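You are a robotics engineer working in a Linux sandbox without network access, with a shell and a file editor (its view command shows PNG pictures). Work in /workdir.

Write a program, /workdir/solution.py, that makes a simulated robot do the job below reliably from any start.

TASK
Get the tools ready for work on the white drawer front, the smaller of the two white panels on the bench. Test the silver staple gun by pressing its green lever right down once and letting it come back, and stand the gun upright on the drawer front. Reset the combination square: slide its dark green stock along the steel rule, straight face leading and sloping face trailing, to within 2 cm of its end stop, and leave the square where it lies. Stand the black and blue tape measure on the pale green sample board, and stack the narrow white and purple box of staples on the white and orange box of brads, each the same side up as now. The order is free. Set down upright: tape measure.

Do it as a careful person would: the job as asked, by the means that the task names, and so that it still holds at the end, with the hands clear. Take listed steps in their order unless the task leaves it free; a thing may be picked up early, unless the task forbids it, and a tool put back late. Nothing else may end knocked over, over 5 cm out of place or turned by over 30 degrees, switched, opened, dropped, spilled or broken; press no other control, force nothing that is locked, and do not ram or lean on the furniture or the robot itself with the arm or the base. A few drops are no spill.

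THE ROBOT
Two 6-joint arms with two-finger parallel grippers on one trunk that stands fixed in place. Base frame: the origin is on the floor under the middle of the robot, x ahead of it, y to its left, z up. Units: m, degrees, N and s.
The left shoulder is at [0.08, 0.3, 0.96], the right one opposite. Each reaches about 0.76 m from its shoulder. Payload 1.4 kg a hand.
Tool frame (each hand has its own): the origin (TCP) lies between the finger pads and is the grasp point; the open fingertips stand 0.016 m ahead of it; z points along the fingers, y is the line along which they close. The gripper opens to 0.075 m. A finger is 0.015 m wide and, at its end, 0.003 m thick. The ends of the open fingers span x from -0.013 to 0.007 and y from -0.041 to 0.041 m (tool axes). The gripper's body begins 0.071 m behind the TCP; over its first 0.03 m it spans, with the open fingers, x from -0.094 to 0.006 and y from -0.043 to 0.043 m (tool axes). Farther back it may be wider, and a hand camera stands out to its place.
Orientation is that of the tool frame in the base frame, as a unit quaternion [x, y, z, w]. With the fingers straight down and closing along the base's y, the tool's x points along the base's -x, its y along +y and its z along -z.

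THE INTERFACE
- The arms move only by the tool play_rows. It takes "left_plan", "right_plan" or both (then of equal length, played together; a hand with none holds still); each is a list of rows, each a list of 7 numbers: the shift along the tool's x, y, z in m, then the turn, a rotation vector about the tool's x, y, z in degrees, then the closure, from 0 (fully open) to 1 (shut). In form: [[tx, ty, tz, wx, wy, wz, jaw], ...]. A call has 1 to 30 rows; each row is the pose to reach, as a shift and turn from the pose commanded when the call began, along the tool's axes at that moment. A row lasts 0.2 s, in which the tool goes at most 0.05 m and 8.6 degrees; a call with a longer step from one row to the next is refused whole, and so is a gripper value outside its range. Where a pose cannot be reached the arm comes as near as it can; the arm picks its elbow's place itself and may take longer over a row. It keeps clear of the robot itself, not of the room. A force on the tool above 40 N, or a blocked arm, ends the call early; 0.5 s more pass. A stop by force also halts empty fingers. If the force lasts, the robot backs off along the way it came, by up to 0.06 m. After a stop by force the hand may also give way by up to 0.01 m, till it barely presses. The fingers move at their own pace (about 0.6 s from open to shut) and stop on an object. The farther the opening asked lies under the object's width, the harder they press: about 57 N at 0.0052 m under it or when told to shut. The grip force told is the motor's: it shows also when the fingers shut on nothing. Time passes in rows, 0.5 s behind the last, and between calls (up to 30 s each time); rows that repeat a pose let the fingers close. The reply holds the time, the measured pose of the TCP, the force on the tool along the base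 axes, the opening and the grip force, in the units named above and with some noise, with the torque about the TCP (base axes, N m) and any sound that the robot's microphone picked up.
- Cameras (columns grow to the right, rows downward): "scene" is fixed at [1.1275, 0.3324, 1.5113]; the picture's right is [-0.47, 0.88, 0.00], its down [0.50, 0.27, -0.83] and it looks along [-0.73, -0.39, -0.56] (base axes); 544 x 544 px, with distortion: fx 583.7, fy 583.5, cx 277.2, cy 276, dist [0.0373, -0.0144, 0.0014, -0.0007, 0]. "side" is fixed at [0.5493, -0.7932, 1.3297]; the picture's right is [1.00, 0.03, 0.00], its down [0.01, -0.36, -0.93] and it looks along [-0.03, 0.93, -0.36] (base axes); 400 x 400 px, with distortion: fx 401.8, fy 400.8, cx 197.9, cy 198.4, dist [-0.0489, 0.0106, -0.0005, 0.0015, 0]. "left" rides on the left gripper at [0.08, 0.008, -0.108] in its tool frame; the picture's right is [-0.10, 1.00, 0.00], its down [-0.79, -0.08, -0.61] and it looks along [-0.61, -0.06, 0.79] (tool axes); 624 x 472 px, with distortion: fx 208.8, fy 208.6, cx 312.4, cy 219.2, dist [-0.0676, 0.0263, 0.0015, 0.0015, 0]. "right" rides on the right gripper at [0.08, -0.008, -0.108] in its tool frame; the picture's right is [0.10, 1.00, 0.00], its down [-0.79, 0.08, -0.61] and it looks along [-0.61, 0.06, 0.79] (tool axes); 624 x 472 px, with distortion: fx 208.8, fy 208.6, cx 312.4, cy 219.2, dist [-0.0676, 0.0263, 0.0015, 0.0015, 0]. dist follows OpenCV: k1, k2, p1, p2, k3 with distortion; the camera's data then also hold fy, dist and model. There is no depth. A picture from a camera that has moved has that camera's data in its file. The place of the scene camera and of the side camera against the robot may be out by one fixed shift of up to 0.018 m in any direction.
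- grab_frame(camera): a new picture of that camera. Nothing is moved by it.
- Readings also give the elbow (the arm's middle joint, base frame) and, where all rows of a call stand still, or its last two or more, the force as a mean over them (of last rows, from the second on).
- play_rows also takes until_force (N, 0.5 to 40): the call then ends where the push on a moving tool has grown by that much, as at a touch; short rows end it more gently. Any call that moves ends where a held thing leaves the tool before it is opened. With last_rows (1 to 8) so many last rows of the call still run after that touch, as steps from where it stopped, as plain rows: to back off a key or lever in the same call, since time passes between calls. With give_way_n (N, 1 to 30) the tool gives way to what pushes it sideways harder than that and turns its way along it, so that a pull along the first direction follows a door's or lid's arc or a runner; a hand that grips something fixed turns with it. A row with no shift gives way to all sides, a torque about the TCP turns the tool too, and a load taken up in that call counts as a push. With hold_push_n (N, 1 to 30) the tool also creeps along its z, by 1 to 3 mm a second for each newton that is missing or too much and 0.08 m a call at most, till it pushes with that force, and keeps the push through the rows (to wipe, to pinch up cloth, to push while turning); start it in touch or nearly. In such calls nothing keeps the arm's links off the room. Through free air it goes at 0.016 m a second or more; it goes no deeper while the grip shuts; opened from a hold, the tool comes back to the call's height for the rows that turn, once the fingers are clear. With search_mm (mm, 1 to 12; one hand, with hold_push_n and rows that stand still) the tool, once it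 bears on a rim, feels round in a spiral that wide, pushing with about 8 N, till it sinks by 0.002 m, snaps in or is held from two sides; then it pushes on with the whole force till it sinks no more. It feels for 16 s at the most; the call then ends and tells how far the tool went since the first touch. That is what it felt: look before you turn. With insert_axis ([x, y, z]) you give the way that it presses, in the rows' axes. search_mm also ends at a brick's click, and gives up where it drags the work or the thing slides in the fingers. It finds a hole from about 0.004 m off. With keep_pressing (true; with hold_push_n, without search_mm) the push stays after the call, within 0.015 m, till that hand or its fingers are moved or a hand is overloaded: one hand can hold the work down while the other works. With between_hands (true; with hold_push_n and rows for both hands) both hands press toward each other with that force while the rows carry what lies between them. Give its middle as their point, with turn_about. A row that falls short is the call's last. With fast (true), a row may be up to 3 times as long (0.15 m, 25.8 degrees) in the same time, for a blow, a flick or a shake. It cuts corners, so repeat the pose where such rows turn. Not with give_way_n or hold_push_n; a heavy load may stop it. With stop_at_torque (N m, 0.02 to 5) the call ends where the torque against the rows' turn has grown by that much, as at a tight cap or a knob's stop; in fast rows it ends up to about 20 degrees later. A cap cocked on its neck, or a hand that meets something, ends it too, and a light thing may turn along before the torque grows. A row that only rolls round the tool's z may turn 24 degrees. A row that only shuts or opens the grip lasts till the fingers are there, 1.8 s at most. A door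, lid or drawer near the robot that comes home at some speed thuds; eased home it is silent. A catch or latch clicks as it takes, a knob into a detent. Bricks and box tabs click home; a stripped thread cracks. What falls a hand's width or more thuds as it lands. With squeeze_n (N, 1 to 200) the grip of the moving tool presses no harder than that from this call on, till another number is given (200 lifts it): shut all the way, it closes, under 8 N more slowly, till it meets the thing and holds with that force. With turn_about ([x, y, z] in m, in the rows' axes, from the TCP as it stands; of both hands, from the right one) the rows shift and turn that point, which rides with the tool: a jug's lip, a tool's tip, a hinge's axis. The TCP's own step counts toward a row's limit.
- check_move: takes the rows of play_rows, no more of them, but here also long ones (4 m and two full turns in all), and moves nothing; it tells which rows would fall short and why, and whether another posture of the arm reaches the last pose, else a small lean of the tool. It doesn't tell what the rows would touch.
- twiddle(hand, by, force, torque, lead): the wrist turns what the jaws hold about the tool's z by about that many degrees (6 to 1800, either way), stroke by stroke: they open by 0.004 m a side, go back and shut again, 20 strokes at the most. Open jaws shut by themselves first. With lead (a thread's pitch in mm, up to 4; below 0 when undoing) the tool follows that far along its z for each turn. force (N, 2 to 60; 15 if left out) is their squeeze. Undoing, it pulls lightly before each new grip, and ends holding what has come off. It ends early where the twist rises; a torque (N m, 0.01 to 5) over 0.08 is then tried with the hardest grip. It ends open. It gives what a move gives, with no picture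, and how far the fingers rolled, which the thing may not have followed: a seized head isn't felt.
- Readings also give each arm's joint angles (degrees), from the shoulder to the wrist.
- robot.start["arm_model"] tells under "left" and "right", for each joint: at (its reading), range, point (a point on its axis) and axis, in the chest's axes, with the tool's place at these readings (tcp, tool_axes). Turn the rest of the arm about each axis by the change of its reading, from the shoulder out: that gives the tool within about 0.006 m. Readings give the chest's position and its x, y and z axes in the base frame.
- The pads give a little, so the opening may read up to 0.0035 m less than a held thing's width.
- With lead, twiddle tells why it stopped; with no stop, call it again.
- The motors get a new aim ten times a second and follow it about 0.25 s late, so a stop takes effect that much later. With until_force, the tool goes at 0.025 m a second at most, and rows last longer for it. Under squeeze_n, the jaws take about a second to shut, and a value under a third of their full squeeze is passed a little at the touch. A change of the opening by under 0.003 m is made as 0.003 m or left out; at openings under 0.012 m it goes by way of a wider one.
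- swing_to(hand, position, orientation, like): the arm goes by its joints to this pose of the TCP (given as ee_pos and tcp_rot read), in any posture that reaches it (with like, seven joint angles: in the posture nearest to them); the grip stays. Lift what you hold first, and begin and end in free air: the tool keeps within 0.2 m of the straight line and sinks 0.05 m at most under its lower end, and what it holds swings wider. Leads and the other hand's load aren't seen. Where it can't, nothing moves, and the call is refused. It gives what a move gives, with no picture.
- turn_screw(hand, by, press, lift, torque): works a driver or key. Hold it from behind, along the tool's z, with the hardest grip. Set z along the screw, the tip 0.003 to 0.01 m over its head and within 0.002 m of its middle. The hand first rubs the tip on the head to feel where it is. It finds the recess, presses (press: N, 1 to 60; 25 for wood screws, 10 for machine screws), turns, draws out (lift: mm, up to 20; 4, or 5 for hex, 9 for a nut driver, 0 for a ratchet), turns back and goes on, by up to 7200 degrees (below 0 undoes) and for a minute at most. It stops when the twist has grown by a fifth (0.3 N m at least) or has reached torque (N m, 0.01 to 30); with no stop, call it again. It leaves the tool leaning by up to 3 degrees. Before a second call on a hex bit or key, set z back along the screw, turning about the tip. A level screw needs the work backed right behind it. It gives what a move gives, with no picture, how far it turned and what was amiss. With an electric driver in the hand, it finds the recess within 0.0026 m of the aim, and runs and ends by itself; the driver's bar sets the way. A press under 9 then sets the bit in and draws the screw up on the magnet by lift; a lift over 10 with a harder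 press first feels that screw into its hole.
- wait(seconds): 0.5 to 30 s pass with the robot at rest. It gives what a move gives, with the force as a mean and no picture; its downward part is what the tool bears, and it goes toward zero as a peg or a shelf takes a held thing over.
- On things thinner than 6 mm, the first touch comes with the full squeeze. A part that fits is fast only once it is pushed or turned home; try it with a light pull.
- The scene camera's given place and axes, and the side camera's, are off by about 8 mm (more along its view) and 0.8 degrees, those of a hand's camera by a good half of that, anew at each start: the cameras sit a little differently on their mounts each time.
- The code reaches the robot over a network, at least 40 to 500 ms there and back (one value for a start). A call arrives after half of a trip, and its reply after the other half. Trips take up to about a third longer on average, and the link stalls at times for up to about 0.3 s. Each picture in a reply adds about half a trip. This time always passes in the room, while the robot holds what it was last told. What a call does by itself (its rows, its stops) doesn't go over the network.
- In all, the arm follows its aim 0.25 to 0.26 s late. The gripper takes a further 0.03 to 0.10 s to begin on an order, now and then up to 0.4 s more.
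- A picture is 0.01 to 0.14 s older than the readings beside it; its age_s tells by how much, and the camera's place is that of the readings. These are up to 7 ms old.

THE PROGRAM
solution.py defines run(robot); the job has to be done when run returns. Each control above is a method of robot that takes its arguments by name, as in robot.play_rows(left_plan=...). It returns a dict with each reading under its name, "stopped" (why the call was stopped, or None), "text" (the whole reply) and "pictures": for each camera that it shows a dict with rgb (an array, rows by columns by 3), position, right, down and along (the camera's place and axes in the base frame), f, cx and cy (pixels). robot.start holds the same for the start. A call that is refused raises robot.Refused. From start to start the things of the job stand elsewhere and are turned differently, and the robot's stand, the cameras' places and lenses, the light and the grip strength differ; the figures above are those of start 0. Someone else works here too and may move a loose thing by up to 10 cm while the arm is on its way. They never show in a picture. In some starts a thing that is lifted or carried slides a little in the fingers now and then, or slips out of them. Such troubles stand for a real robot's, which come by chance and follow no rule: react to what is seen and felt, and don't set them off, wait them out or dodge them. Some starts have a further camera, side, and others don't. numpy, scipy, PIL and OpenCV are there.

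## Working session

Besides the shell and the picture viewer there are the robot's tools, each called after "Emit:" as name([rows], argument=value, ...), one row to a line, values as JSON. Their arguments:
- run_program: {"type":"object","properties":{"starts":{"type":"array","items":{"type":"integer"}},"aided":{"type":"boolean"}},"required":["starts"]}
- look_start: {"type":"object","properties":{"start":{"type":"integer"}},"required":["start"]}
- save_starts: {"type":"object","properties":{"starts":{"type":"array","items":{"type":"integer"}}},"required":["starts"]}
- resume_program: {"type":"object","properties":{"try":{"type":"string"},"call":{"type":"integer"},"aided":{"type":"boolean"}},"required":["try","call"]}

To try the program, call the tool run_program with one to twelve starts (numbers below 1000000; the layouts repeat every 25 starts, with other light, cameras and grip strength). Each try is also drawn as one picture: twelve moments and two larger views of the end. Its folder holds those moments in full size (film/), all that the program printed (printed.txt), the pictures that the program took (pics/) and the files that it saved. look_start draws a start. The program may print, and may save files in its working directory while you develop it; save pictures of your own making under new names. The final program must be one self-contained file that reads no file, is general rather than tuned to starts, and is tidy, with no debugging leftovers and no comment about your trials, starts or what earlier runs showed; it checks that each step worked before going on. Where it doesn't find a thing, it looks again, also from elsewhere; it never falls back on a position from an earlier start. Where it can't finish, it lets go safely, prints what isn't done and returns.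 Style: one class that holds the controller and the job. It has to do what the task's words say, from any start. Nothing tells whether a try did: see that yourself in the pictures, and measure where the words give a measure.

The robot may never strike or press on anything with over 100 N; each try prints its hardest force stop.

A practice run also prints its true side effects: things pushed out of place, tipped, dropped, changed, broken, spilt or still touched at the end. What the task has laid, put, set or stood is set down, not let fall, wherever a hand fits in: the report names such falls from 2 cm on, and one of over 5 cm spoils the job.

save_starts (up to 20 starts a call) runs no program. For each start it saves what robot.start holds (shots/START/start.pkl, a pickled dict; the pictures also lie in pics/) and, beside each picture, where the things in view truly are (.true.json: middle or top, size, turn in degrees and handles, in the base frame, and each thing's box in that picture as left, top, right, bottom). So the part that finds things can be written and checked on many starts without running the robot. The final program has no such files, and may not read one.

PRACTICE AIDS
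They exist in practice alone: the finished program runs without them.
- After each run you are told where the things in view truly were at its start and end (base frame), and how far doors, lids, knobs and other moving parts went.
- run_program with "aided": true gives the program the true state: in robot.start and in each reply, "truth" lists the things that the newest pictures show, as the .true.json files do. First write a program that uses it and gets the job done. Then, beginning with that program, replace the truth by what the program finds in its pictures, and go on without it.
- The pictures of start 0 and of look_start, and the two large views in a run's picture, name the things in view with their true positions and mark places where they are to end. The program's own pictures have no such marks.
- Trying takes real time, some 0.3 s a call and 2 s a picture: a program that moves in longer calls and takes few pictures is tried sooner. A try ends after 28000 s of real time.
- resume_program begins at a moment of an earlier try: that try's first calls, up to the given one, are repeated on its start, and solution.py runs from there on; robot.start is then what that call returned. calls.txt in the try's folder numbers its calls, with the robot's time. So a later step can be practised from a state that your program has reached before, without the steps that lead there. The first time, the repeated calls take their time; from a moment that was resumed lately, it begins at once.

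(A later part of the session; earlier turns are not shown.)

Emit:
run_program(starts=[203,219,220,229,232,196,197,198,199,200,201,202])

```text
start 203: the program ran to its end; ended at 377 s after 212 calls; force stops 0; side effects: none; picture: runs/056_start203/film.png
truly, at the start (base frame, m): staple gun lever middle [0.58, -0.225, 0.985], turned to -0.0 degrees (shut 0.0, open 18.0); staple gun middle [0.58, -0.2, 0.942], turned -90.0 degrees; drawer front middle [0.75, -0.05, 0.889], turned -90.0 degrees; tape measure middle [0.485, -0.096, 0.913], turned 92.0 degrees; painted sample board middle [0.58, -0.235, 0.886], turned -90.0 degrees; square stock middle [0.609, 0.041, 0.888], slid to 0.08 (shut 0.0, open 0.18); staple box middle [0.497, 0.0, 0.892], turned 14.0 degrees; brad box middle [0.48, -0.26, 0.895], turned -90.0 degrees; combination square middle [0.57, 0.03, 0.881], turned -90.0 degrees; lamp lead connector middle [0.725, -0.395, 0.884], turned -90.0 degrees; lamp lead middle [0.73, -0.455, 0.883]; lamp lead splice middle [0.73, -0.53, 0.883], turned -90.0 degrees
truly, at the end (base frame, m): staple gun lever middle [0.75, -0.126, 0.984], turned to -0.0 degrees (shut 0.0, open 18.0); staple gun middle [0.75, -0.101, 0.941], turned -90.0 degrees; drawer front middle [0.75, -0.05, 0.889], turned -90.0 degrees; tape measure middle [0.577, -0.237, 0.925], turned 45.0 degrees; painted sample board middle [0.58, -0.234, 0.886], turned -90.0 degrees; square stock middle [0.609, 0.121, 0.888], slid to 0.0 (shut 0.0, open 0.18); staple box middle [0.478, -0.262, 0.922], turned 75.0 degrees; brad box middle [0.48, -0.26, 0.895], turned -90.0 degrees; combination square middle [0.57, 0.03, 0.881], turned -90.0 degrees
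truly, parts that move: staple gun lever turns from 0 (shut) to 18 (open) degrees: -0 at the start, -0 to 18 on the way, -0 at the end; square stock slides from 0 (shut) to 180 (open) mm: 80 at the start, -0 to 80.1 on the way, 0 at the end; impact driver direction switch turns from -24 (shut) to 24 (open) degrees: -24 at the start, -24 to -24 on the way, -24 at the end; impact driver trigger slides from 0 (shut) to 8 (open) mm: -0 at the start, -0 to -0 on the way, -0 at the end; impact driver battery left release key turns from 0 (shut) to 8 (open) degrees: -0 at the start, -0 to -0 on the way, -0 at the end; fourth hinge screw slides from 0 (shut) to 12 (open) mm: 12 at the start, 12 to 12 on the way, 12 at the end; third hinge screw slides from 0 (shut) to 12 (open) mm: 0 at the start, 0 to 0 on the way, 0 at the end; cordless drill battery right release key turns from 0 (shut) to 8 (open) degrees: -0 at the start, -0 to -0 on the way, -0 at the end
The tools are ready.

start 219: the program ran to its end; ended at 452 s after 216 calls; force stops 0; side effects: none; picture: runs/056_start219/film.png
truly, at the start (base frame, m): staple gun lever middle [0.58, -0.225, 0.985], turned to -0.0 degrees (shut 0.0, open 18.0); staple gun middle [0.58, -0.2, 0.942], turned -90.0 degrees; drawer front middle [0.75, -0.05, 0.889], turned -90.0 degrees; tape measure middle [0.478, -0.085, 0.913], turned -9.0 degrees; painted sample board middle [0.58, -0.235, 0.886], turned -90.0 degrees; square stock middle [0.609, 0.041, 0.888], slid to 0.08 (shut 0.0, open 0.18); staple box middle [0.504, 0.028, 0.892], turned 79.0 degrees; brad box middle [0.48, -0.26, 0.895], turned -90.0 degrees; combination square middle [0.57, 0.03, 0.881], turned -90.0 degrees; lamp lead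 connector middle [0.725, -0.395, 0.884], turned -90.0 degrees; lamp lead middle [0.73, -0.455, 0.883]; lamp lead splice middle [0.73, -0.53, 0.883], turned -90.0 degrees; lamp lead middle [0.73, -0.605, 0.883]
truly, at the end (base frame, m): staple gun lever middle [0.747, -0.123, 0.984], turned to -0.0 degrees (shut 0.0, open 18.0); staple gun middle [0.747, -0.098, 0.941], turned -89.0 degrees; drawer front middle [0.75, -0.05, 0.889], turned -90.0 degrees; tape measure middle [0.578, -0.234, 0.925], turned 0.0 degrees; painted sample board middle [0.58, -0.234, 0.886], turned -90.0 degrees; square stock middle [0.609, 0.121, 0.888], slid to 0.0 (shut 0.0, open 0.18); staple box middle [0.478, -0.26, 0.922], turned 75.0 degrees; brad box middle [0.48, -0.26, 0.895], turned -90.0 degrees; combination square middle [0.57, 0.03, 0.881], turned -90.0 degrees
truly, parts that move: staple gun lever turns from 0 (shut) to 18 (open) degrees: -0 at the start, -0 to 18 on the way, -0 at the end; square stock slides from 0 (shut) to 180 (open) mm: 80 at the start, -0 to 80 on the way, 0 at the end; impact driver direction switch turns from -24 (shut) to 24 (open) degrees: -24 at the start, -24 to -24 on the way, -24 at the end; impact driver trigger slides from 0 (shut) to 8 (open) mm: -0 at the start, -0 to -0 on the way, -0 at the end; impact driver battery left release key turns from 0 (shut) to 8 (open) degrees: -0 at the start, -0 to -0 on the way, -0 at the end; fourth hinge screw slides from 0 (shut) to 12 (open) mm: 12 at the start, 12 to 12 on the way, 12 at the end; third hinge screw slides from 0 (shut) to 12 (open) mm: 0 at the start, 0 to 0 on the way, 0 at the end; cordless drill battery right release key turns from 0 (shut) to 8 (open) degrees: -0 at the start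, -0 to -0 on the way, -0 at the end
The tools are ready.

start 220: the program ran to its end; ended at 364 s after 216 calls; force stops 0; side effects: none; picture: runs/056_start220/film.png
truly, at the start (base frame, m): staple gun lever middle [0.58, -0.175, 0.985], turned to -0.0 degrees (shut 0.0, open 18.0); staple gun middle [0.58, -0.15, 0.942], turned -90.0 degrees; drawer front middle [0.75, 0.0, 0.889], turned -90.0 degrees; tape measure middle [0.486, -0.027, 0.913], turned -168.0 degrees; painted sample board middle [0.58, -0.185, 0.886], turned -90.0 degrees; square stock middle [0.609, 0.091, 0.888], slid to 0.08 (shut 0.0, open 0.18); staple box middle [0.489, 0.05, 0.892], turned 22.0 degrees; brad box middle [0.48, -0.21, 0.895], turned -90.0 degrees; combination square middle [0.57, 0.08, 0.881], turned -90.0 degrees; lamp lead connector middle [0.725, -0.345, 0.884], turned -90.0 degrees; lamp lead middle [0.73, -0.405, 0.883]; lamp lead splice middle [0.73, -0.48, 0.883], turned -90.0 degrees; lamp lead middle [0.73, -0.555, 0.883]; cross-head screwdriver middle [0.57, -0.745, 0.895], turned -90.0 degrees; impact driver battery middle [0.83, -0.38, 0.905], turned 10.0 degrees
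truly, at the end (base frame, m): staple gun lever middle [0.748, -0.074, 0.984], turned to -0.0 degrees (shut 0.0, open 18.0); staple gun middle [0.748, -0.049, 0.941], turned -89.0 degrees; drawer front middle [0.75, 0.0, 0.889], turned -90.0 degrees; tape measure middle [0.582, -0.183, 0.925], turned -166.0 degrees; painted sample board middle [0.581, -0.184, 0.886], turned -90.0 degrees; square stock middle [0.61, 0.171, 0.888], slid to 0.0 (shut 0.0, open 0.18); staple box middle [0.48, -0.21, 0.922], turned 90.0 degrees; brad box middle [0.48, -0.21, 0.895], turned -90.0 degrees; combination square middle [0.571, 0.08, 0.881], turned -90.0 degrees
truly, parts that move: staple gun lever turns from 0 (shut) to 18 (open) degrees: -0 at the start, -0 to 18 on the way, -0 at the end; square stock slides from 0 (shut) to 180 (open) mm: 80 at the start, -0 to 80 on the way, 0 at the end; impact driver direction switch turns from -24 (shut) to 24 (open) degrees: -24 at the start, -24 to -24 on the way, -24 at the end; impact driver trigger slides from 0 (shut) to 8 (open) mm: -0 at the start, -0 to -0 on the way, -0 at the end; impact driver battery left release key turns from 0 (shut) to 8 (open) degrees: -0 at the start, -0 to -0 on the way, -0 at the end; fourth hinge screw slides from 0 (shut) to 12 (open) mm: 12 at the start, 12 to 12 on the way, 12 at the end; third hinge screw slides from 0 (shut) to 12 (open) mm: 0 at the start, 0 to 0 on the way, 0 at the end; second hinge screw slides from 0 (shut) to 12 (open) mm: 0 at the start, 0 to 0 on the way, 0 at the end
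The tools are ready.

start 229: the program ran to its end; ended at 452 s after 237 calls; force stops 0; side effects: none; picture: runs/056_start229/film.png
truly, at the start (base frame, m): staple gun lever middle [0.58, -0.225, 0.985], turned to -0.0 degrees (shut 0.0, open 18.0); staple gun middle [0.58, -0.2, 0.942], turned -90.0 degrees; drawer front middle [0.75, -0.05, 0.889], turned -90.0 degrees; tape measure middle [0.48, -0.14, 0.913], turned -90.0 degrees; painted sample board middle [0.58, -0.235, 0.886], turned -90.0 degrees; square stock middle [0.609, 0.041, 0.888], slid to 0.08 (shut 0.0, open 0.18); staple box middle [0.506, 0.1, 0.892], turned -52.0 degrees; brad box middle [0.48, -0.26, 0.895], turned -90.0 degrees; combination square middle [0.57, 0.03, 0.881], turned -90.0 degrees; lamp lead connector middle [0.725, -0.395, 0.884], turned -90.0 degrees; lamp lead middle [0.73, -0.455, 0.883]; lamp lead splice middle [0.73, -0.53, 0.883], turned -90.0 degrees
truly, at the end (base frame, m): staple gun lever middle [0.749, -0.145, 0.984], turned to -0.0 degrees (shut 0.0, open 18.0); staple gun middle [0.749, -0.12, 0.941], turned -89.0 degrees; drawer front middle [0.75, -0.05, 0.889], turned -90.0 degrees; tape measure middle [0.579, -0.234, 0.925], turned -136.0 degrees; painted sample board middle [0.581, -0.234, 0.886], turned -90.0 degrees; square stock middle [0.611, 0.12, 0.888], slid to 0.0 (shut 0.0, open 0.18); staple box middle [0.479, -0.261, 0.922], turned -105.0 degrees; brad box middle [0.48, -0.26, 0.895], turned -90.0 degrees; combination square middle [0.571, 0.03, 0.881], turned -90.0 degrees
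truly, parts that move: staple gun lever turns from 0 (shut) to 18 (open) degrees: -0 at the start, -0 to 18 on the way, -0 at the end; square stock slides from 0 (shut) to 180 (open) mm: 80 at the start, -0 to 80 on the way, 0 at the end; impact driver direction switch turns from -24 (shut) to 24 (open) degrees: -24 at the start, -24 to -24 on the way, -24 at the end; impact driver trigger slides from 0 (shut) to 8 (open) mm: -0 at the start, -0 to -0 on the way, -0 at the end; impact driver battery left release key turns from 0 (shut) to 8 (open) degrees: -0 at the start, -0 to -0 on the way, -0 at the end; fourth hinge screw slides from 0 (shut) to 12 (open) mm: 12 at the start, 12 to 12 on the way, 12 at the end; third hinge screw slides from 0 (shut) to 12 (open) mm: 0 at the start, 0 to 0 on the way, 0 at the end; hinge adjusting screw slides from 0 (shut) to 4 (open) mm: 0 at the start, 0 to 0 on the way, 0 at the end
The tools are ready.

start 232: the program ran to its end; ended at 463 s after 217 calls; force stops 0; side effects: none; picture: runs/056_start232/film.png
truly, at the start (base frame, m): staple gun lever middle [0.58, -0.175, 0.985], turned to -0.0 degrees (shut 0.0, open 18.0); staple gun middle [0.58, -0.15, 0.942], turned -90.0 degrees; drawer front middle [0.748, -0.012, 0.889], turned 91.0 degrees; tape measure middle [0.466, -0.075, 0.913], turned 85.0 degrees; painted sample board middle [0.58, -0.185, 0.886], turned -90.0 degrees; square stock middle [0.609, 0.091, 0.888], slid to 0.08 (shut 0.0, open 0.18); staple box middle [0.512, 0.029, 0.892], turned 105.0 degrees; brad box middle [0.48, -0.21, 0.895], turned -90.0 degrees; combination square middle [0.57, 0.08, 0.881], turned -90.0 degrees; lamp lead connector middle [0.725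, -0.345, 0.884], turned -90.0 degrees; lamp lead middle [0.73, -0.405, 0.883]; lamp lead splice middle [0.73, -0.48, 0.883], turned -90.0 degrees; lamp lead middle [0.73, -0.555, 0.883]; cross-head screwdriver middle [0.57, -0.745, 0.895], turned -90.0 degrees; impact driver battery middle [0.83, -0.38, 0.905], turned 10.0 degrees
truly, at the end (base frame, m): staple gun lever middle [0.75, -0.086, 0.984], turned to -0.0 degrees (shut 0.0, open 18.0); staple gun middle [0.749, -0.061, 0.941], turned -89.0 degrees; drawer front middle [0.748, -0.012, 0.889], turned 91.0 degrees; tape measure middle [0.575, -0.186, 0.925], turned 45.0 degrees; painted sample board middle [0.58, -0.184, 0.886], turned -90.0 degrees; square stock middle [0.608, 0.171, 0.888], slid to 0.0 (shut 0.0, open 0.18); staple box middle [0.48, -0.209, 0.922], turned 90.0 degrees; brad box middle [0.48, -0.21, 0.895], turned -90.0 degrees; combination square middle [0.57, 0.08, 0.881], turned -89.0 degrees
truly, parts that move: staple gun lever turns from 0 (shut) to 18 (open) degrees: -0 at the start, -0 to 18 on the way, -0 at the end; square stock slides from 0 (shut) to 180 (open) mm: 80 at the start, -0 to 80 on the way, 0 at the end; impact driver direction switch turns from -24 (shut) to 24 (open) degrees: -24 at the start, -24 to -24 on the way, -24 at the end; impact driver trigger slides from 0 (shut) to 8 (open) mm: -0 at the start, -0 to -0 on the way, -0 at the end; impact driver battery left release key turns from 0 (shut) to 8 (open) degrees: -0 at the start, -0 to -0 on the way, -0 at the end; fourth hinge screw slides from 0 (shut) to 12 (open) mm: 12 at the start, 12 to 12 on the way, 12 at the end; third hinge screw slides from 0 (shut) to 12 (open) mm: 0 at the start, 0 to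 0 on the way, 0 at the end; cordless drill battery right release key turns from 0 (shut) to 8 (open) degrees: -0 at the start, -0 to -0 on the way, -0 at the end
The tools are ready.

start 196: the program ran to its end; ended at 359 s after 219 calls; force stops 0; side effects: none; picture: runs/056_start196/film.png
truly, at the start (base frame, m): staple gun lever middle [0.53, -0.125, 0.985], turned to -0.0 degrees (shut 0.0, open 18.0); staple gun middle [0.53, -0.1, 0.942], turned -90.0 degrees; drawer front middle [0.7, 0.05, 0.889], turned -90.0 degrees; tape measure middle [0.421, -0.011, 0.913], turned 97.0 degrees; painted sample board middle [0.53, -0.135, 0.886], turned -90.0 degrees; square stock middle [0.559, 0.141, 0.888], slid to 0.08 (shut 0.0, open 0.18); staple box middle [0.443, 0.094, 0.892], turned -24.0 degrees; brad box middle [0.43, -0.16, 0.895], turned -90.0 degrees; combination square middle [0.52, 0.13, 0.881], turned -90.0 degrees; lamp lead connector middle [0.675, -0.295, 0.884], turned -90.0 degrees; lamp lead middle [0.68, -0.355, 0.883]; lamp lead splice middle [0.68, -0.43, 0.883], turned -90.0 degrees; cross-head screwdriver middle [0.52, -0.695, 0.895], turned -90.0 degrees; lamp lead middle [0.68, -0.505, 0.883]
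truly, at the end (base frame, m): staple gun lever middle [0.698, -0.025, 0.984], turned to -0.0 degrees (shut 0.0, open 18.0); staple gun middle [0.698, 0.0, 0.941], turned -91.0 degrees; drawer front middle [0.7, 0.05, 0.889], turned -90.0 degrees; tape measure middle [0.529, -0.133, 0.925], turned 90.0 degrees; painted sample board middle [0.53, -0.134, 0.886], turned -90.0 degrees; square stock middle [0.559, 0.22, 0.888], slid to 0.001 (shut 0.0, open 0.18); staple box middle [0.427, -0.159, 0.922], turned -60.0 degrees; brad box middle [0.43, -0.16, 0.895], turned -90.0 degrees; combination square middle [0.52, 0.13, 0.881], turned -90.0 degrees; lamp lead connector middle [0.675, -0.295, 0.884], turned -90.0 degrees; impact driver direction switch middle [0.744, -0.336, 1.122], turned to -24.0 degrees (shut -24.0, open 24.0); lamp lead middle [0.68, -0.355, 0.883]; lamp lead splice middle [0.68, -0.43, 0.883], turned -90.0 degrees
truly, parts that move: staple gun lever turns from 0 (shut) to 18 (open) degrees: -0 at the start, -0 to 18 on the way, -0 at the end; square stock slides from 0 (shut) to 180 (open) mm: 80 at the start, 1 to 80 on the way, 1 at the end; impact driver direction switch turns from -24 (shut) to 24 (open) degrees: -24 at the start, -24 to -24 on the way, -24 at the end; impact driver trigger slides from 0 (shut) to 8 (open) mm: -0 at the start, -0 to -0 on the way, -0 at the end; impact driver battery left release key turns from 0 (shut) to 8 (open) degrees: -0 at the start, -0 to -0 on the way, -0 at the end; fourth hinge screw slides from 0 (shut) to 12 (open) mm: 12 at the start, 12 to 12 on the way, 12 at the end; third hinge screw slides from 0 (shut) to 12 (open) mm: 0 at the start, 0 to 0 on the way, 0 at the end; second hinge screw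 slides from 0 (shut) to 12 (open) mm: 0 at the start, 0 to 0 on the way, 0 at the end
The tools are ready.

start 197: the program ran to its end; ended at 438 s after 230 calls; force stops 0; side effects: none; picture: runs/056_start197/film.png
truly, at the start (base frame, m): staple gun lever middle [0.53, -0.125, 0.985], turned to -0.0 degrees (shut 0.0, open 18.0); staple gun middle [0.53, -0.1, 0.942], turned -90.0 degrees; drawer front middle [0.715, 0.013, 0.889], turned -86.0 degrees; tape measure middle [0.43, -0.04, 0.913], turned -90.0 degrees; painted sample board middle [0.53, -0.135, 0.886], turned -90.0 degrees; square stock middle [0.559, 0.141, 0.888], slid to 0.08 (shut 0.0, open 0.18); staple box middle [0.444, 0.141, 0.892], turned 60.0 degrees; brad box middle [0.43, -0.16, 0.895], turned -90.0 degrees; combination square middle [0.52, 0.13, 0.881], turned -90.0 degrees; lamp lead connector middle [0.675, -0.295, 0.884], turned -90.0 degrees; lamp lead middle [0.68, -0.355, 0.883]; lamp lead splice middle [0.68, -0.43, 0.883], turned -90.0 degrees; cross-head screwdriver middle [0.52, -0.695, 0.895], turned -90.0 degrees; lamp lead middle [0.68, -0.505, 0.883]
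truly, at the end (base frame, m): staple gun lever middle [0.717, -0.056, 0.984], turned to -0.0 degrees (shut 0.0, open 18.0); staple gun middle [0.715, -0.031, 0.941], turned -85.0 degrees; drawer front middle [0.715, 0.013, 0.889], turned -86.0 degrees; tape measure middle [0.528, -0.133, 0.925], turned -121.0 degrees; painted sample board middle [0.53, -0.134, 0.886], turned -90.0 degrees; square stock middle [0.559, 0.221, 0.888], slid to 0.0003 (shut 0.0, open 0.18); staple box middle [0.431, -0.159, 0.922], turned 91.0 degrees; brad box middle [0.43, -0.16, 0.895], turned -90.0 degrees; combination square middle [0.52, 0.131, 0.881], turned -90.0 degrees; lamp lead connector middle [0.675, -0.295, 0.884], turned -90.0 degrees; impact driver direction switch middle [0.744, -0.336, 1.122], turned to -24.0 degrees (shut -24.0, open 24.0); lamp lead middle [0.68, -0.355, 0.883]; lamp lead splice middle [0.68, -0.43, 0.883], turned -90.0 degrees
truly, parts that move: staple gun lever turns from 0 (shut) to 18 (open) degrees: -0 at the start, -0 to 18 on the way, -0 at the end; square stock slides from 0 (shut) to 180 (open) mm: 80 at the start, 0.3 to 80.1 on the way, 0.3 at the end; impact driver direction switch turns from -24 (shut) to 24 (open) degrees: -24 at the start, -24 to -24 on the way, -24 at the end; impact driver trigger slides from 0 (shut) to 8 (open) mm: -0 at the start, -0 to -0 on the way, -0 at the end; impact driver battery left release key turns from 0 (shut) to 8 (open) degrees: -0 at the start, -0 to -0 on the way, -0 at the end; third hinge screw slides from 0 (shut) to 12 (open) mm: 0 at the start, 0 to 0 on the way, 0 at the end; fourth hinge screw slides from 0 (shut) to 12 (open) mm: 12 at the start, 12 to 12 on the way, 12 at the end; cordless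 drill battery right release key turns from 0 (shut) to 8 (open) degrees: -0 at the start, -0 to -0 on the way, -0 at the end
Trying to stack the staples on the brads: the staples isn't where it was.
The tools are ready.

start 198: the program ran to its end; ended at 392 s after 247 calls; force stops 0; side effects: none; picture: runs/056_start198/film.png
truly, at the start (base frame, m): staple gun lever middle [0.53, -0.175, 0.985], turned to -0.0 degrees (shut 0.0, open 18.0); staple gun middle [0.53, -0.15, 0.942], turned -90.0 degrees; drawer front middle [0.698, -0.012, 0.889], turned 89.0 degrees; tape measure middle [0.43, -0.09, 0.913], turned -90.0 degrees; painted sample board middle [0.53, -0.185, 0.886], turned -90.0 degrees; square stock middle [0.559, 0.091, 0.888], slid to 0.08 (shut 0.0, open 0.18); staple box middle [0.469, 0.029, 0.892], turned -93.0 degrees; brad box middle [0.43, -0.21, 0.895], turned -90.0 degrees; combination square middle [0.52, 0.08, 0.881], turned -90.0 degrees; lamp lead connector middle [0.675, -0.345, 0.884], turned -90.0 degrees; lamp lead middle [0.68, -0.405, 0.883]; lamp lead splice middle [0.68, -0.48, 0.883], turned -90.0 degrees
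truly, at the end (base frame, m): staple gun lever middle [0.695, -0.105, 0.984], turned to -0.0 degrees (shut 0.0, open 18.0); staple gun middle [0.696, -0.08, 0.941], turned -92.0 degrees; drawer front middle [0.698, -0.012, 0.889], turned 89.0 degrees; tape measure middle [0.529, -0.183, 0.925], turned -106.0 degrees; painted sample board middle [0.53, -0.184, 0.886], turned -90.0 degrees; square stock middle [0.559, 0.167, 0.888], slid to 0.004 (shut 0.0, open 0.18); staple box middle [0.429, -0.208, 0.922], turned -90.0 degrees; brad box middle [0.43, -0.21, 0.895], turned -90.0 degrees; combination square middle [0.52, 0.08, 0.881], turned -90.0 degrees; lamp lead connector middle [0.675, -0.345, 0.884], turned -90.0 degrees; impact driver direction switch middle [0.744, -0.386, 1.122], turned to -24.0 degrees (shut -24.0, open 24.0); lamp lead middle [0.68, -0.405, 0.883]
truly, parts that move: staple gun lever turns from 0 (shut) to 18 (open) degrees: -0 at the start, -0 to 18 on the way, -0 at the end; square stock slides from 0 (shut) to 180 (open) mm: 80 at the start, 4 to 80 on the way, 4 at the end; impact driver direction switch turns from -24 (shut) to 24 (open) degrees: -24 at the start, -24 to -24 on the way, -24 at the end; impact driver trigger slides from 0 (shut) to 8 (open) mm: -0 at the start, -0 to -0 on the way, -0 at the end; impact driver battery left release key turns from 0 (shut) to 8 (open) degrees: -0 at the start, -0 to -0 on the way, -0 at the end; fourth hinge screw slides from 0 (shut) to 12 (open) mm: 12 at the start, 12 to 12 on the way, 12 at the end; third hinge screw slides from 0 (shut) to 12 (open) mm: 0 at the start, 0 to 0 on the way, 0 at the end; cordless drill battery right release key turns from 0 (shut) to 8 (open) degrees: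 -0 at the start, -0 to -0 on the way, -0 at the end
Trying to stack the staples on the brads: the staples slid down in the fingers.
The tools are ready.

start 199: the program ran to its end; ended at 358 s after 214 calls; force stops 0; side effects: none; picture: runs/056_start199/film.png
truly, at the start (base frame, m): staple gun lever middle [0.53, -0.225, 0.985], turned to -0.0 degrees (shut 0.0, open 18.0); staple gun middle [0.53, -0.2, 0.942], turned -90.0 degrees; drawer front middle [0.7, -0.05, 0.889], turned -90.0 degrees; tape measure middle [0.429, -0.131, 0.913], turned -101.0 degrees; painted sample board middle [0.53, -0.235, 0.886], turned -90.0 degrees; square stock middle [0.559, 0.041, 0.888], slid to 0.08 (shut 0.0, open 0.18); staple box middle [0.454, -0.001, 0.892], turned -133.0 degrees; brad box middle [0.43, -0.26, 0.895], turned -90.0 degrees; combination square middle [0.52, 0.03, 0.881], turned -90.0 degrees; lamp lead connector middle [0.675, -0.395, 0.884], turned -90.0 degrees; lamp lead middle [0.68, -0.455, 0.883]; lamp lead splice middle [0.68, -0.53, 0.883], turned -90.0 degrees
truly, at the end (base frame, m): staple gun lever middle [0.699, -0.145, 0.984], turned to -0.0 degrees (shut 0.0, open 18.0); staple gun middle [0.7, -0.12, 0.941], turned -90.0 degrees; drawer front middle [0.7, -0.05, 0.889], turned -90.0 degrees; tape measure middle [0.531, -0.236, 0.925], turned -119.0 degrees; painted sample board middle [0.53, -0.234, 0.886], turned -90.0 degrees; square stock middle [0.559, 0.117, 0.888], slid to 0.0038 (shut 0.0, open 0.18); staple box middle [0.431, -0.257, 0.922], turned -89.0 degrees; brad box middle [0.43, -0.26, 0.895], turned -90.0 degrees; combination square middle [0.52, 0.03, 0.881], turned -90.0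 degrees; lamp lead connector middle [0.675, -0.395, 0.884], turned -90.0 degrees; impact driver direction switch middle [0.744, -0.436, 1.122], turned to -24.0 degrees (shut -24.0, open 24.0)
truly, parts that move: staple gun lever turns from 0 (shut) to 18 (open) degrees: -0 at the start, -0 to 18 on the way, -0 at the end; square stock slides from 0 (shut) to 180 (open) mm: 80 at the start, 3.8 to 80 on the way, 3.8 at the end; impact driver direction switch turns from -24 (shut) to 24 (open) degrees: -24 at the start, -24 to -24 on the way, -24 at the end; impact driver battery left release key turns from 0 (shut) to 8 (open) degrees: -0 at the start, -0 to -0 on the way, -0 at the end; impact driver trigger slides from 0 (shut) to 8 (open) mm: -0 at the start, -0 to -0 on the way, -0 at the end; fourth hinge screw slides from 0 (shut) to 12 (open) mm: 12 at the start, 12 to 12 on the way, 12 at the end; third hinge screw slides from 0 (shut) to 12 (open) mm: 0 at the start, 0 to 0 on the way, 0 at the end; impact driver chuck turns from 0 (shut) to 360 (open) degrees: 0 at the start, 0 to 0 on the way, 0 at the end
The tools are ready.

start 200: the program ran to its end; ended at 442 s after 274 calls; force stops 0; side effects: none; picture: runs/056_start200/film.png
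truly, at the start (base frame, m): staple gun lever middle [0.53, -0.125, 0.985], turned to -0.0 degrees (shut 0.0, open 18.0); staple gun middle [0.53, -0.1, 0.942], turned -90.0 degrees; drawer front middle [0.719, 0.062, 0.889], turned -86.0 degrees; tape measure middle [0.43, -0.04, 0.913], turned -90.0 degrees; painted sample board middle [0.53, -0.135, 0.886], turned -90.0 degrees; square stock middle [0.559, 0.141, 0.888], slid to 0.08 (shut 0.0, open 0.18); staple box middle [0.458, 0.066, 0.892], turned -98.0 degrees; brad box middle [0.43, -0.16, 0.895], turned -90.0 degrees; combination square middle [0.52, 0.13, 0.881], turned -90.0 degrees; lamp lead connector middle [0.675, -0.295, 0.884], turned -90.0 degrees; lamp lead middle [0.68, -0.355, 0.883]; lamp lead splice middle [0.68, -0.43, 0.883], turned -90.0 degrees; cross-head screwdriver middle [0.52, -0.695, 0.895], turned -90.0 degrees; lamp lead middle [0.68, -0.505, 0.883]
truly, at the end (base frame, m): staple gun lever middle [0.725, -0.009, 0.984], turned to -0.0 degrees (shut 0.0, open 18.0); staple gun middle [0.723, 0.016, 0.941], turned -86.0 degrees; drawer front middle [0.719, 0.062, 0.889], turned -86.0 degrees; tape measure middle [0.529, -0.134, 0.925], turned -106.0 degrees; painted sample board middle [0.53, -0.134, 0.886], turned -90.0 degrees; square stock middle [0.559, 0.221, 0.888], slid to 0.0 (shut 0.0, open 0.18); staple box middle [0.43, -0.161, 0.922], turned -90.0 degrees; brad box middle [0.43, -0.16, 0.895], turned -90.0 degrees; combination square middle [0.52, 0.13, 0.881], turned -90.0 degrees; lamp lead connector middle [0.675, -0.295, 0.884], turned -90.0 degrees; impact driver direction switch middle [0.744, -0.336, 1.122], turned to -24.0 degrees (shut -24.0, open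 24.0); lamp lead middle [0.68, -0.355, 0.883]; lamp lead splice middle [0.68, -0.43, 0.883], turned -90.0 degrees
truly, parts that move: staple gun lever turns from 0 (shut) to 18 (open) degrees: -0 at the start, -0 to 18 on the way, -0 at the end; square stock slides from 0 (shut) to 180 (open) mm: 80 at the start, -0 to 80 on the way, 0 at the end; impact driver direction switch turns from -24 (shut) to 24 (open) degrees: -24 at the start, -24 to -24 on the way, -24 at the end; impact driver battery left release key turns from 0 (shut) to 8 (open) degrees: -0 at the start, -0 to -0 on the way, -0 at the end; impact driver trigger slides from 0 (shut) to 8 (open) mm: -0 at the start, -0 to -0 on the way, -0 at the end; fourth hinge screw slides from 0 (shut) to 12 (open) mm: 12 at the start, 12 to 12 on the way, 12 at the end; third hinge screw slides from 0 (shut) to 12 (open) mm: 0 at the start, 0 to 0 on the way, 0 at the end; first hinge screw slides from 0 (shut) to 12 (open) mm: 0 at the start, 0 to 0 on the way, 0 at the end
Trying to stand the tape on the sample board: the tape slid down in the fingers.
Trying to stack the staples on the brads: stopped in row 4 (right hand): the held thing left the tool; the commanded pose is now the measured one.
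The tools are ready.

start 201: the program ran to its end; ended at 400 s after 218 calls; force stops 0; side effects: none; picture: runs/056_start201/film.png
truly, at the start (base frame, m): staple gun lever middle [0.53, -0.175, 0.985], turned to -0.0 degrees (shut 0.0, open 18.0); staple gun middle [0.53, -0.15, 0.942], turned -90.0 degrees; drawer front middle [0.717, -0.038, 0.889], turned 88.0 degrees; tape measure middle [0.43, -0.09, 0.913], turned -90.0 degrees; painted sample board middle [0.53, -0.185, 0.886], turned -90.0 degrees; square stock middle [0.559, 0.091, 0.888], slid to 0.08 (shut 0.0, open 0.18); staple box middle [0.441, 0.035, 0.892], turned -71.0 degrees; brad box middle [0.43, -0.21, 0.895], turned -90.0 degrees; combination square middle [0.52, 0.08, 0.881], turned -90.0 degrees; lamp lead connector middle [0.675, -0.345, 0.884], turned -90.0 degrees; lamp lead middle [0.68, -0.405, 0.883]; lamp lead splice middle [0.68, -0.48, 0.883], turned -90.0 degrees
truly, at the end (base frame, m): staple gun lever middle [0.712, -0.111, 0.984], turned to -0.0 degrees (shut 0.0, open 18.0); staple gun middle [0.713, -0.086, 0.941], turned -92.0 degrees; drawer front middle [0.717, -0.038, 0.889], turned 88.0 degrees; tape measure middle [0.53, -0.184, 0.925], turned -106.0 degrees; painted sample board middle [0.53, -0.184, 0.886], turned -90.0 degrees; square stock middle [0.559, 0.168, 0.888], slid to 0.0028 (shut 0.0, open 0.18); staple box middle [0.432, -0.21, 0.922], turned -91.0 degrees; brad box middle [0.43, -0.21, 0.895], turned -90.0 degrees; combination square middle [0.52, 0.08, 0.881], turned -90.0 degrees; lamp lead connector middle [0.675, -0.345, 0.884], turned -90.0 degrees; impact driver direction switch middle [0.744, -0.386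, 1.122], turned to -24.0 degrees (shut -24.0, open 24.0); lamp lead middle [0.68, -0.405, 0.883]
truly, parts that move: staple gun lever turns from 0 (shut) to 18 (open) degrees: -0 at the start, -0 to 18 on the way, -0 at the end; square stock slides from 0 (shut) to 180 (open) mm: 80 at the start, 2.8 to 80.1 on the way, 2.8 at the end; impact driver direction switch turns from -24 (shut) to 24 (open) degrees: -24 at the start, -24 to -24 on the way, -24 at the end; impact driver trigger slides from 0 (shut) to 8 (open) mm: -0 at the start, -0 to -0 on the way, -0 at the end; impact driver battery left release key turns from 0 (shut) to 8 (open) degrees: -0 at the start, -0 to -0 on the way, -0 at the end; fourth hinge screw slides from 0 (shut) to 12 (open) mm: 12 at the start, 12 to 12 on the way, 12 at the end; third hinge screw slides from 0 (shut) to 12 (open) mm: 0 at the start, 0 to 0 on the way, 0 at the end; cordless drill battery right release key turns from 0 (shut) to 8 (open) degrees: -0 at the start, -0 to -0 on the way, -0 at the end
The tools are ready.

start 202: the program ran to its end; ended at 408 s after 219 calls; force stops 0; side effects: none; picture: runs/056_start202/film.png
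truly, at the start (base frame, m): staple gun lever middle [0.53, -0.175, 0.985], turned to -0.0 degrees (shut 0.0, open 18.0); staple gun middle [0.53, -0.15, 0.942], turned -90.0 degrees; drawer front middle [0.7, 0.0, 0.889], turned -90.0 degrees; tape measure middle [0.43, -0.09, 0.913], turned -90.0 degrees; painted sample board middle [0.53, -0.185, 0.886], turned -90.0 degrees; square stock middle [0.559, 0.091, 0.888], slid to 0.08 (shut 0.0, open 0.18); staple box middle [0.448, 0.014, 0.892], turned 119.0 degrees; brad box middle [0.43, -0.21, 0.895], turned -90.0 degrees; combination square middle [0.52, 0.08, 0.881], turned -90.0 degrees; lamp lead connector middle [0.675, -0.345, 0.884], turned -90.0 degrees; lamp lead middle [0.68, -0.405, 0.883]; lamp lead splice middle [0.68, -0.48, 0.883], turned -90.0 degrees
truly, at the end (base frame, m): staple gun lever middle [0.699, -0.094, 0.984], turned to -0.0 degrees (shut 0.0, open 18.0); staple gun middle [0.7, -0.069, 0.941], turned -91.0 degrees; drawer front middle [0.7, 0.0, 0.889], turned -90.0 degrees; tape measure middle [0.529, -0.183, 0.925], turned -120.0 degrees; painted sample board middle [0.53, -0.184, 0.886], turned -90.0 degrees; square stock middle [0.559, 0.17, 0.888], slid to 0.0007 (shut 0.0, open 0.18); staple box middle [0.43, -0.212, 0.922], turned 90.0 degrees; brad box middle [0.43, -0.21, 0.895], turned -90.0 degrees; combination square middle [0.52, 0.08, 0.881], turned -90.0 degrees; lamp lead connector middle [0.675, -0.345, 0.884], turned -90.0 degrees; impact driver direction switch middle [0.744, -0.386, 1.122], turned to -24.0 degrees (shut -24.0, open 24.0); lamp lead middle [0.68, -0.405, 0.883]
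truly, parts that move: staple gun lever turns from 0 (shut) to 18 (open) degrees: -0 at the start, -0 to 18 on the way, -0 at the end; square stock slides from 0 (shut) to 180 (open) mm: 80 at the start, 0.7 to 80 on the way, 0.7 at the end; impact driver direction switch turns from -24 (shut) to 24 (open) degrees: -24 at the start, -24 to -24 on the way, -24 at the end; impact driver trigger slides from 0 (shut) to 8 (open) mm: -0 at the start, -0 to -0 on the way, -0 at the end; impact driver battery left release key turns from 0 (shut) to 8 (open) degrees: -0 at the start, -0 to -0 on the way, -0 at the end; third hinge screw slides from 0 (shut) to 12 (open) mm: 0 at the start, 0 to 0 on the way, 0 at the end; impact driver chuck turns from 0 (shut) to 360 (open) degrees: 0 at the start, 0 to 0 on the way, 0 at the end; fourth hinge screw slides from 0 (shut) to 12 (open) mm: 12 at the start, 12 to 12 on the way, 12 at the end
The tools are ready.
```

```bash
cd /workdir && cmp solution.py runs/056_start200/solution.py && echo SAME && mkdir -p backup && cp solution.py backup/final_056.py && (cp -r src backup/src_056 2>/dev/null; true) && python3 -c "import ast;t=ast.parse(open('solution.py').read());print([ (type(n).__name__, getattr(n,'name','')) for n in t.body if isinstance(n,(ast.ClassDef,ast.FunctionDef))])" && grep -nE "open\(|np\.load|pickle|imwrite|truth|\.save\(" solution.py; ls runs | tail -14; for d in runs/056_*; do echo "== $d"; cat $d/printed.txt | tail -12; done
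```

```text
SAME
[('FunctionDef', 'shift'), ('FunctionDef', 'turn'), ('FunctionDef', 'displace'), ('FunctionDef', 'apply'), ('FunctionDef', 'rotation_vector'), ('FunctionDef', 'heading'), ('FunctionDef', 'wrap'), ('FunctionDef', 'tool_pose'), ('FunctionDef', 'blend'), ('ClassDef', 'BenchJob'), ('FunctionDef', 'run')]
055_start3
055_start32
056_start196
056_start197
056_start198
056_start199
056_start200
056_start201
056_start202
056_start203
056_start219
056_start220
056_start229
056_start232
== runs/056_start196
The tools are ready.
== runs/056_start197
Trying to stack the staples on the brads: the staples isn't where it was.
The tools are ready.
== runs/056_start198
Trying to stack the staples on the brads: the staples slid down in the fingers.
The tools are ready.
== runs/056_start199
The tools are ready.
== runs/056_start200
Trying to stand the tape on the sample board: the tape slid down in the fingers.
Trying to stack the staples on the brads: stopped in row 4 (right hand): the held thing left the tool; the commanded pose is now the measured one.
The tools are ready.
== runs/056_start201
The tools are ready.
== runs/056_start202
The tools are ready.
== runs/056_start203
The tools are ready.
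== runs/056_start219
The tools are ready.
== runs/056_start220
The tools are ready.
== runs/056_start229
The tools are ready.
== runs/056_start232
The tools are ready.
```

View /workdir/runs/056_start200/film.png

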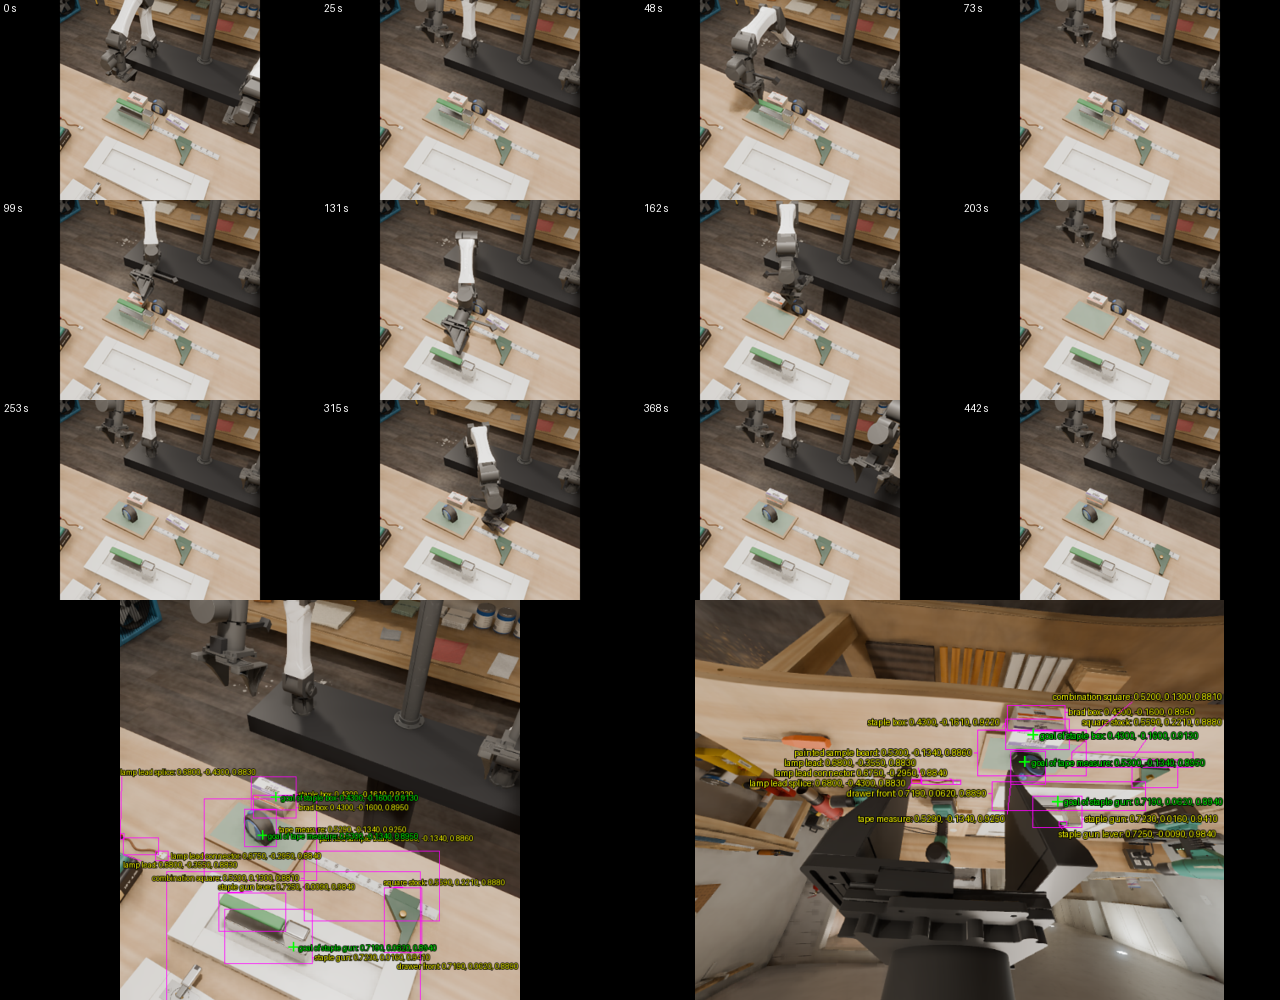

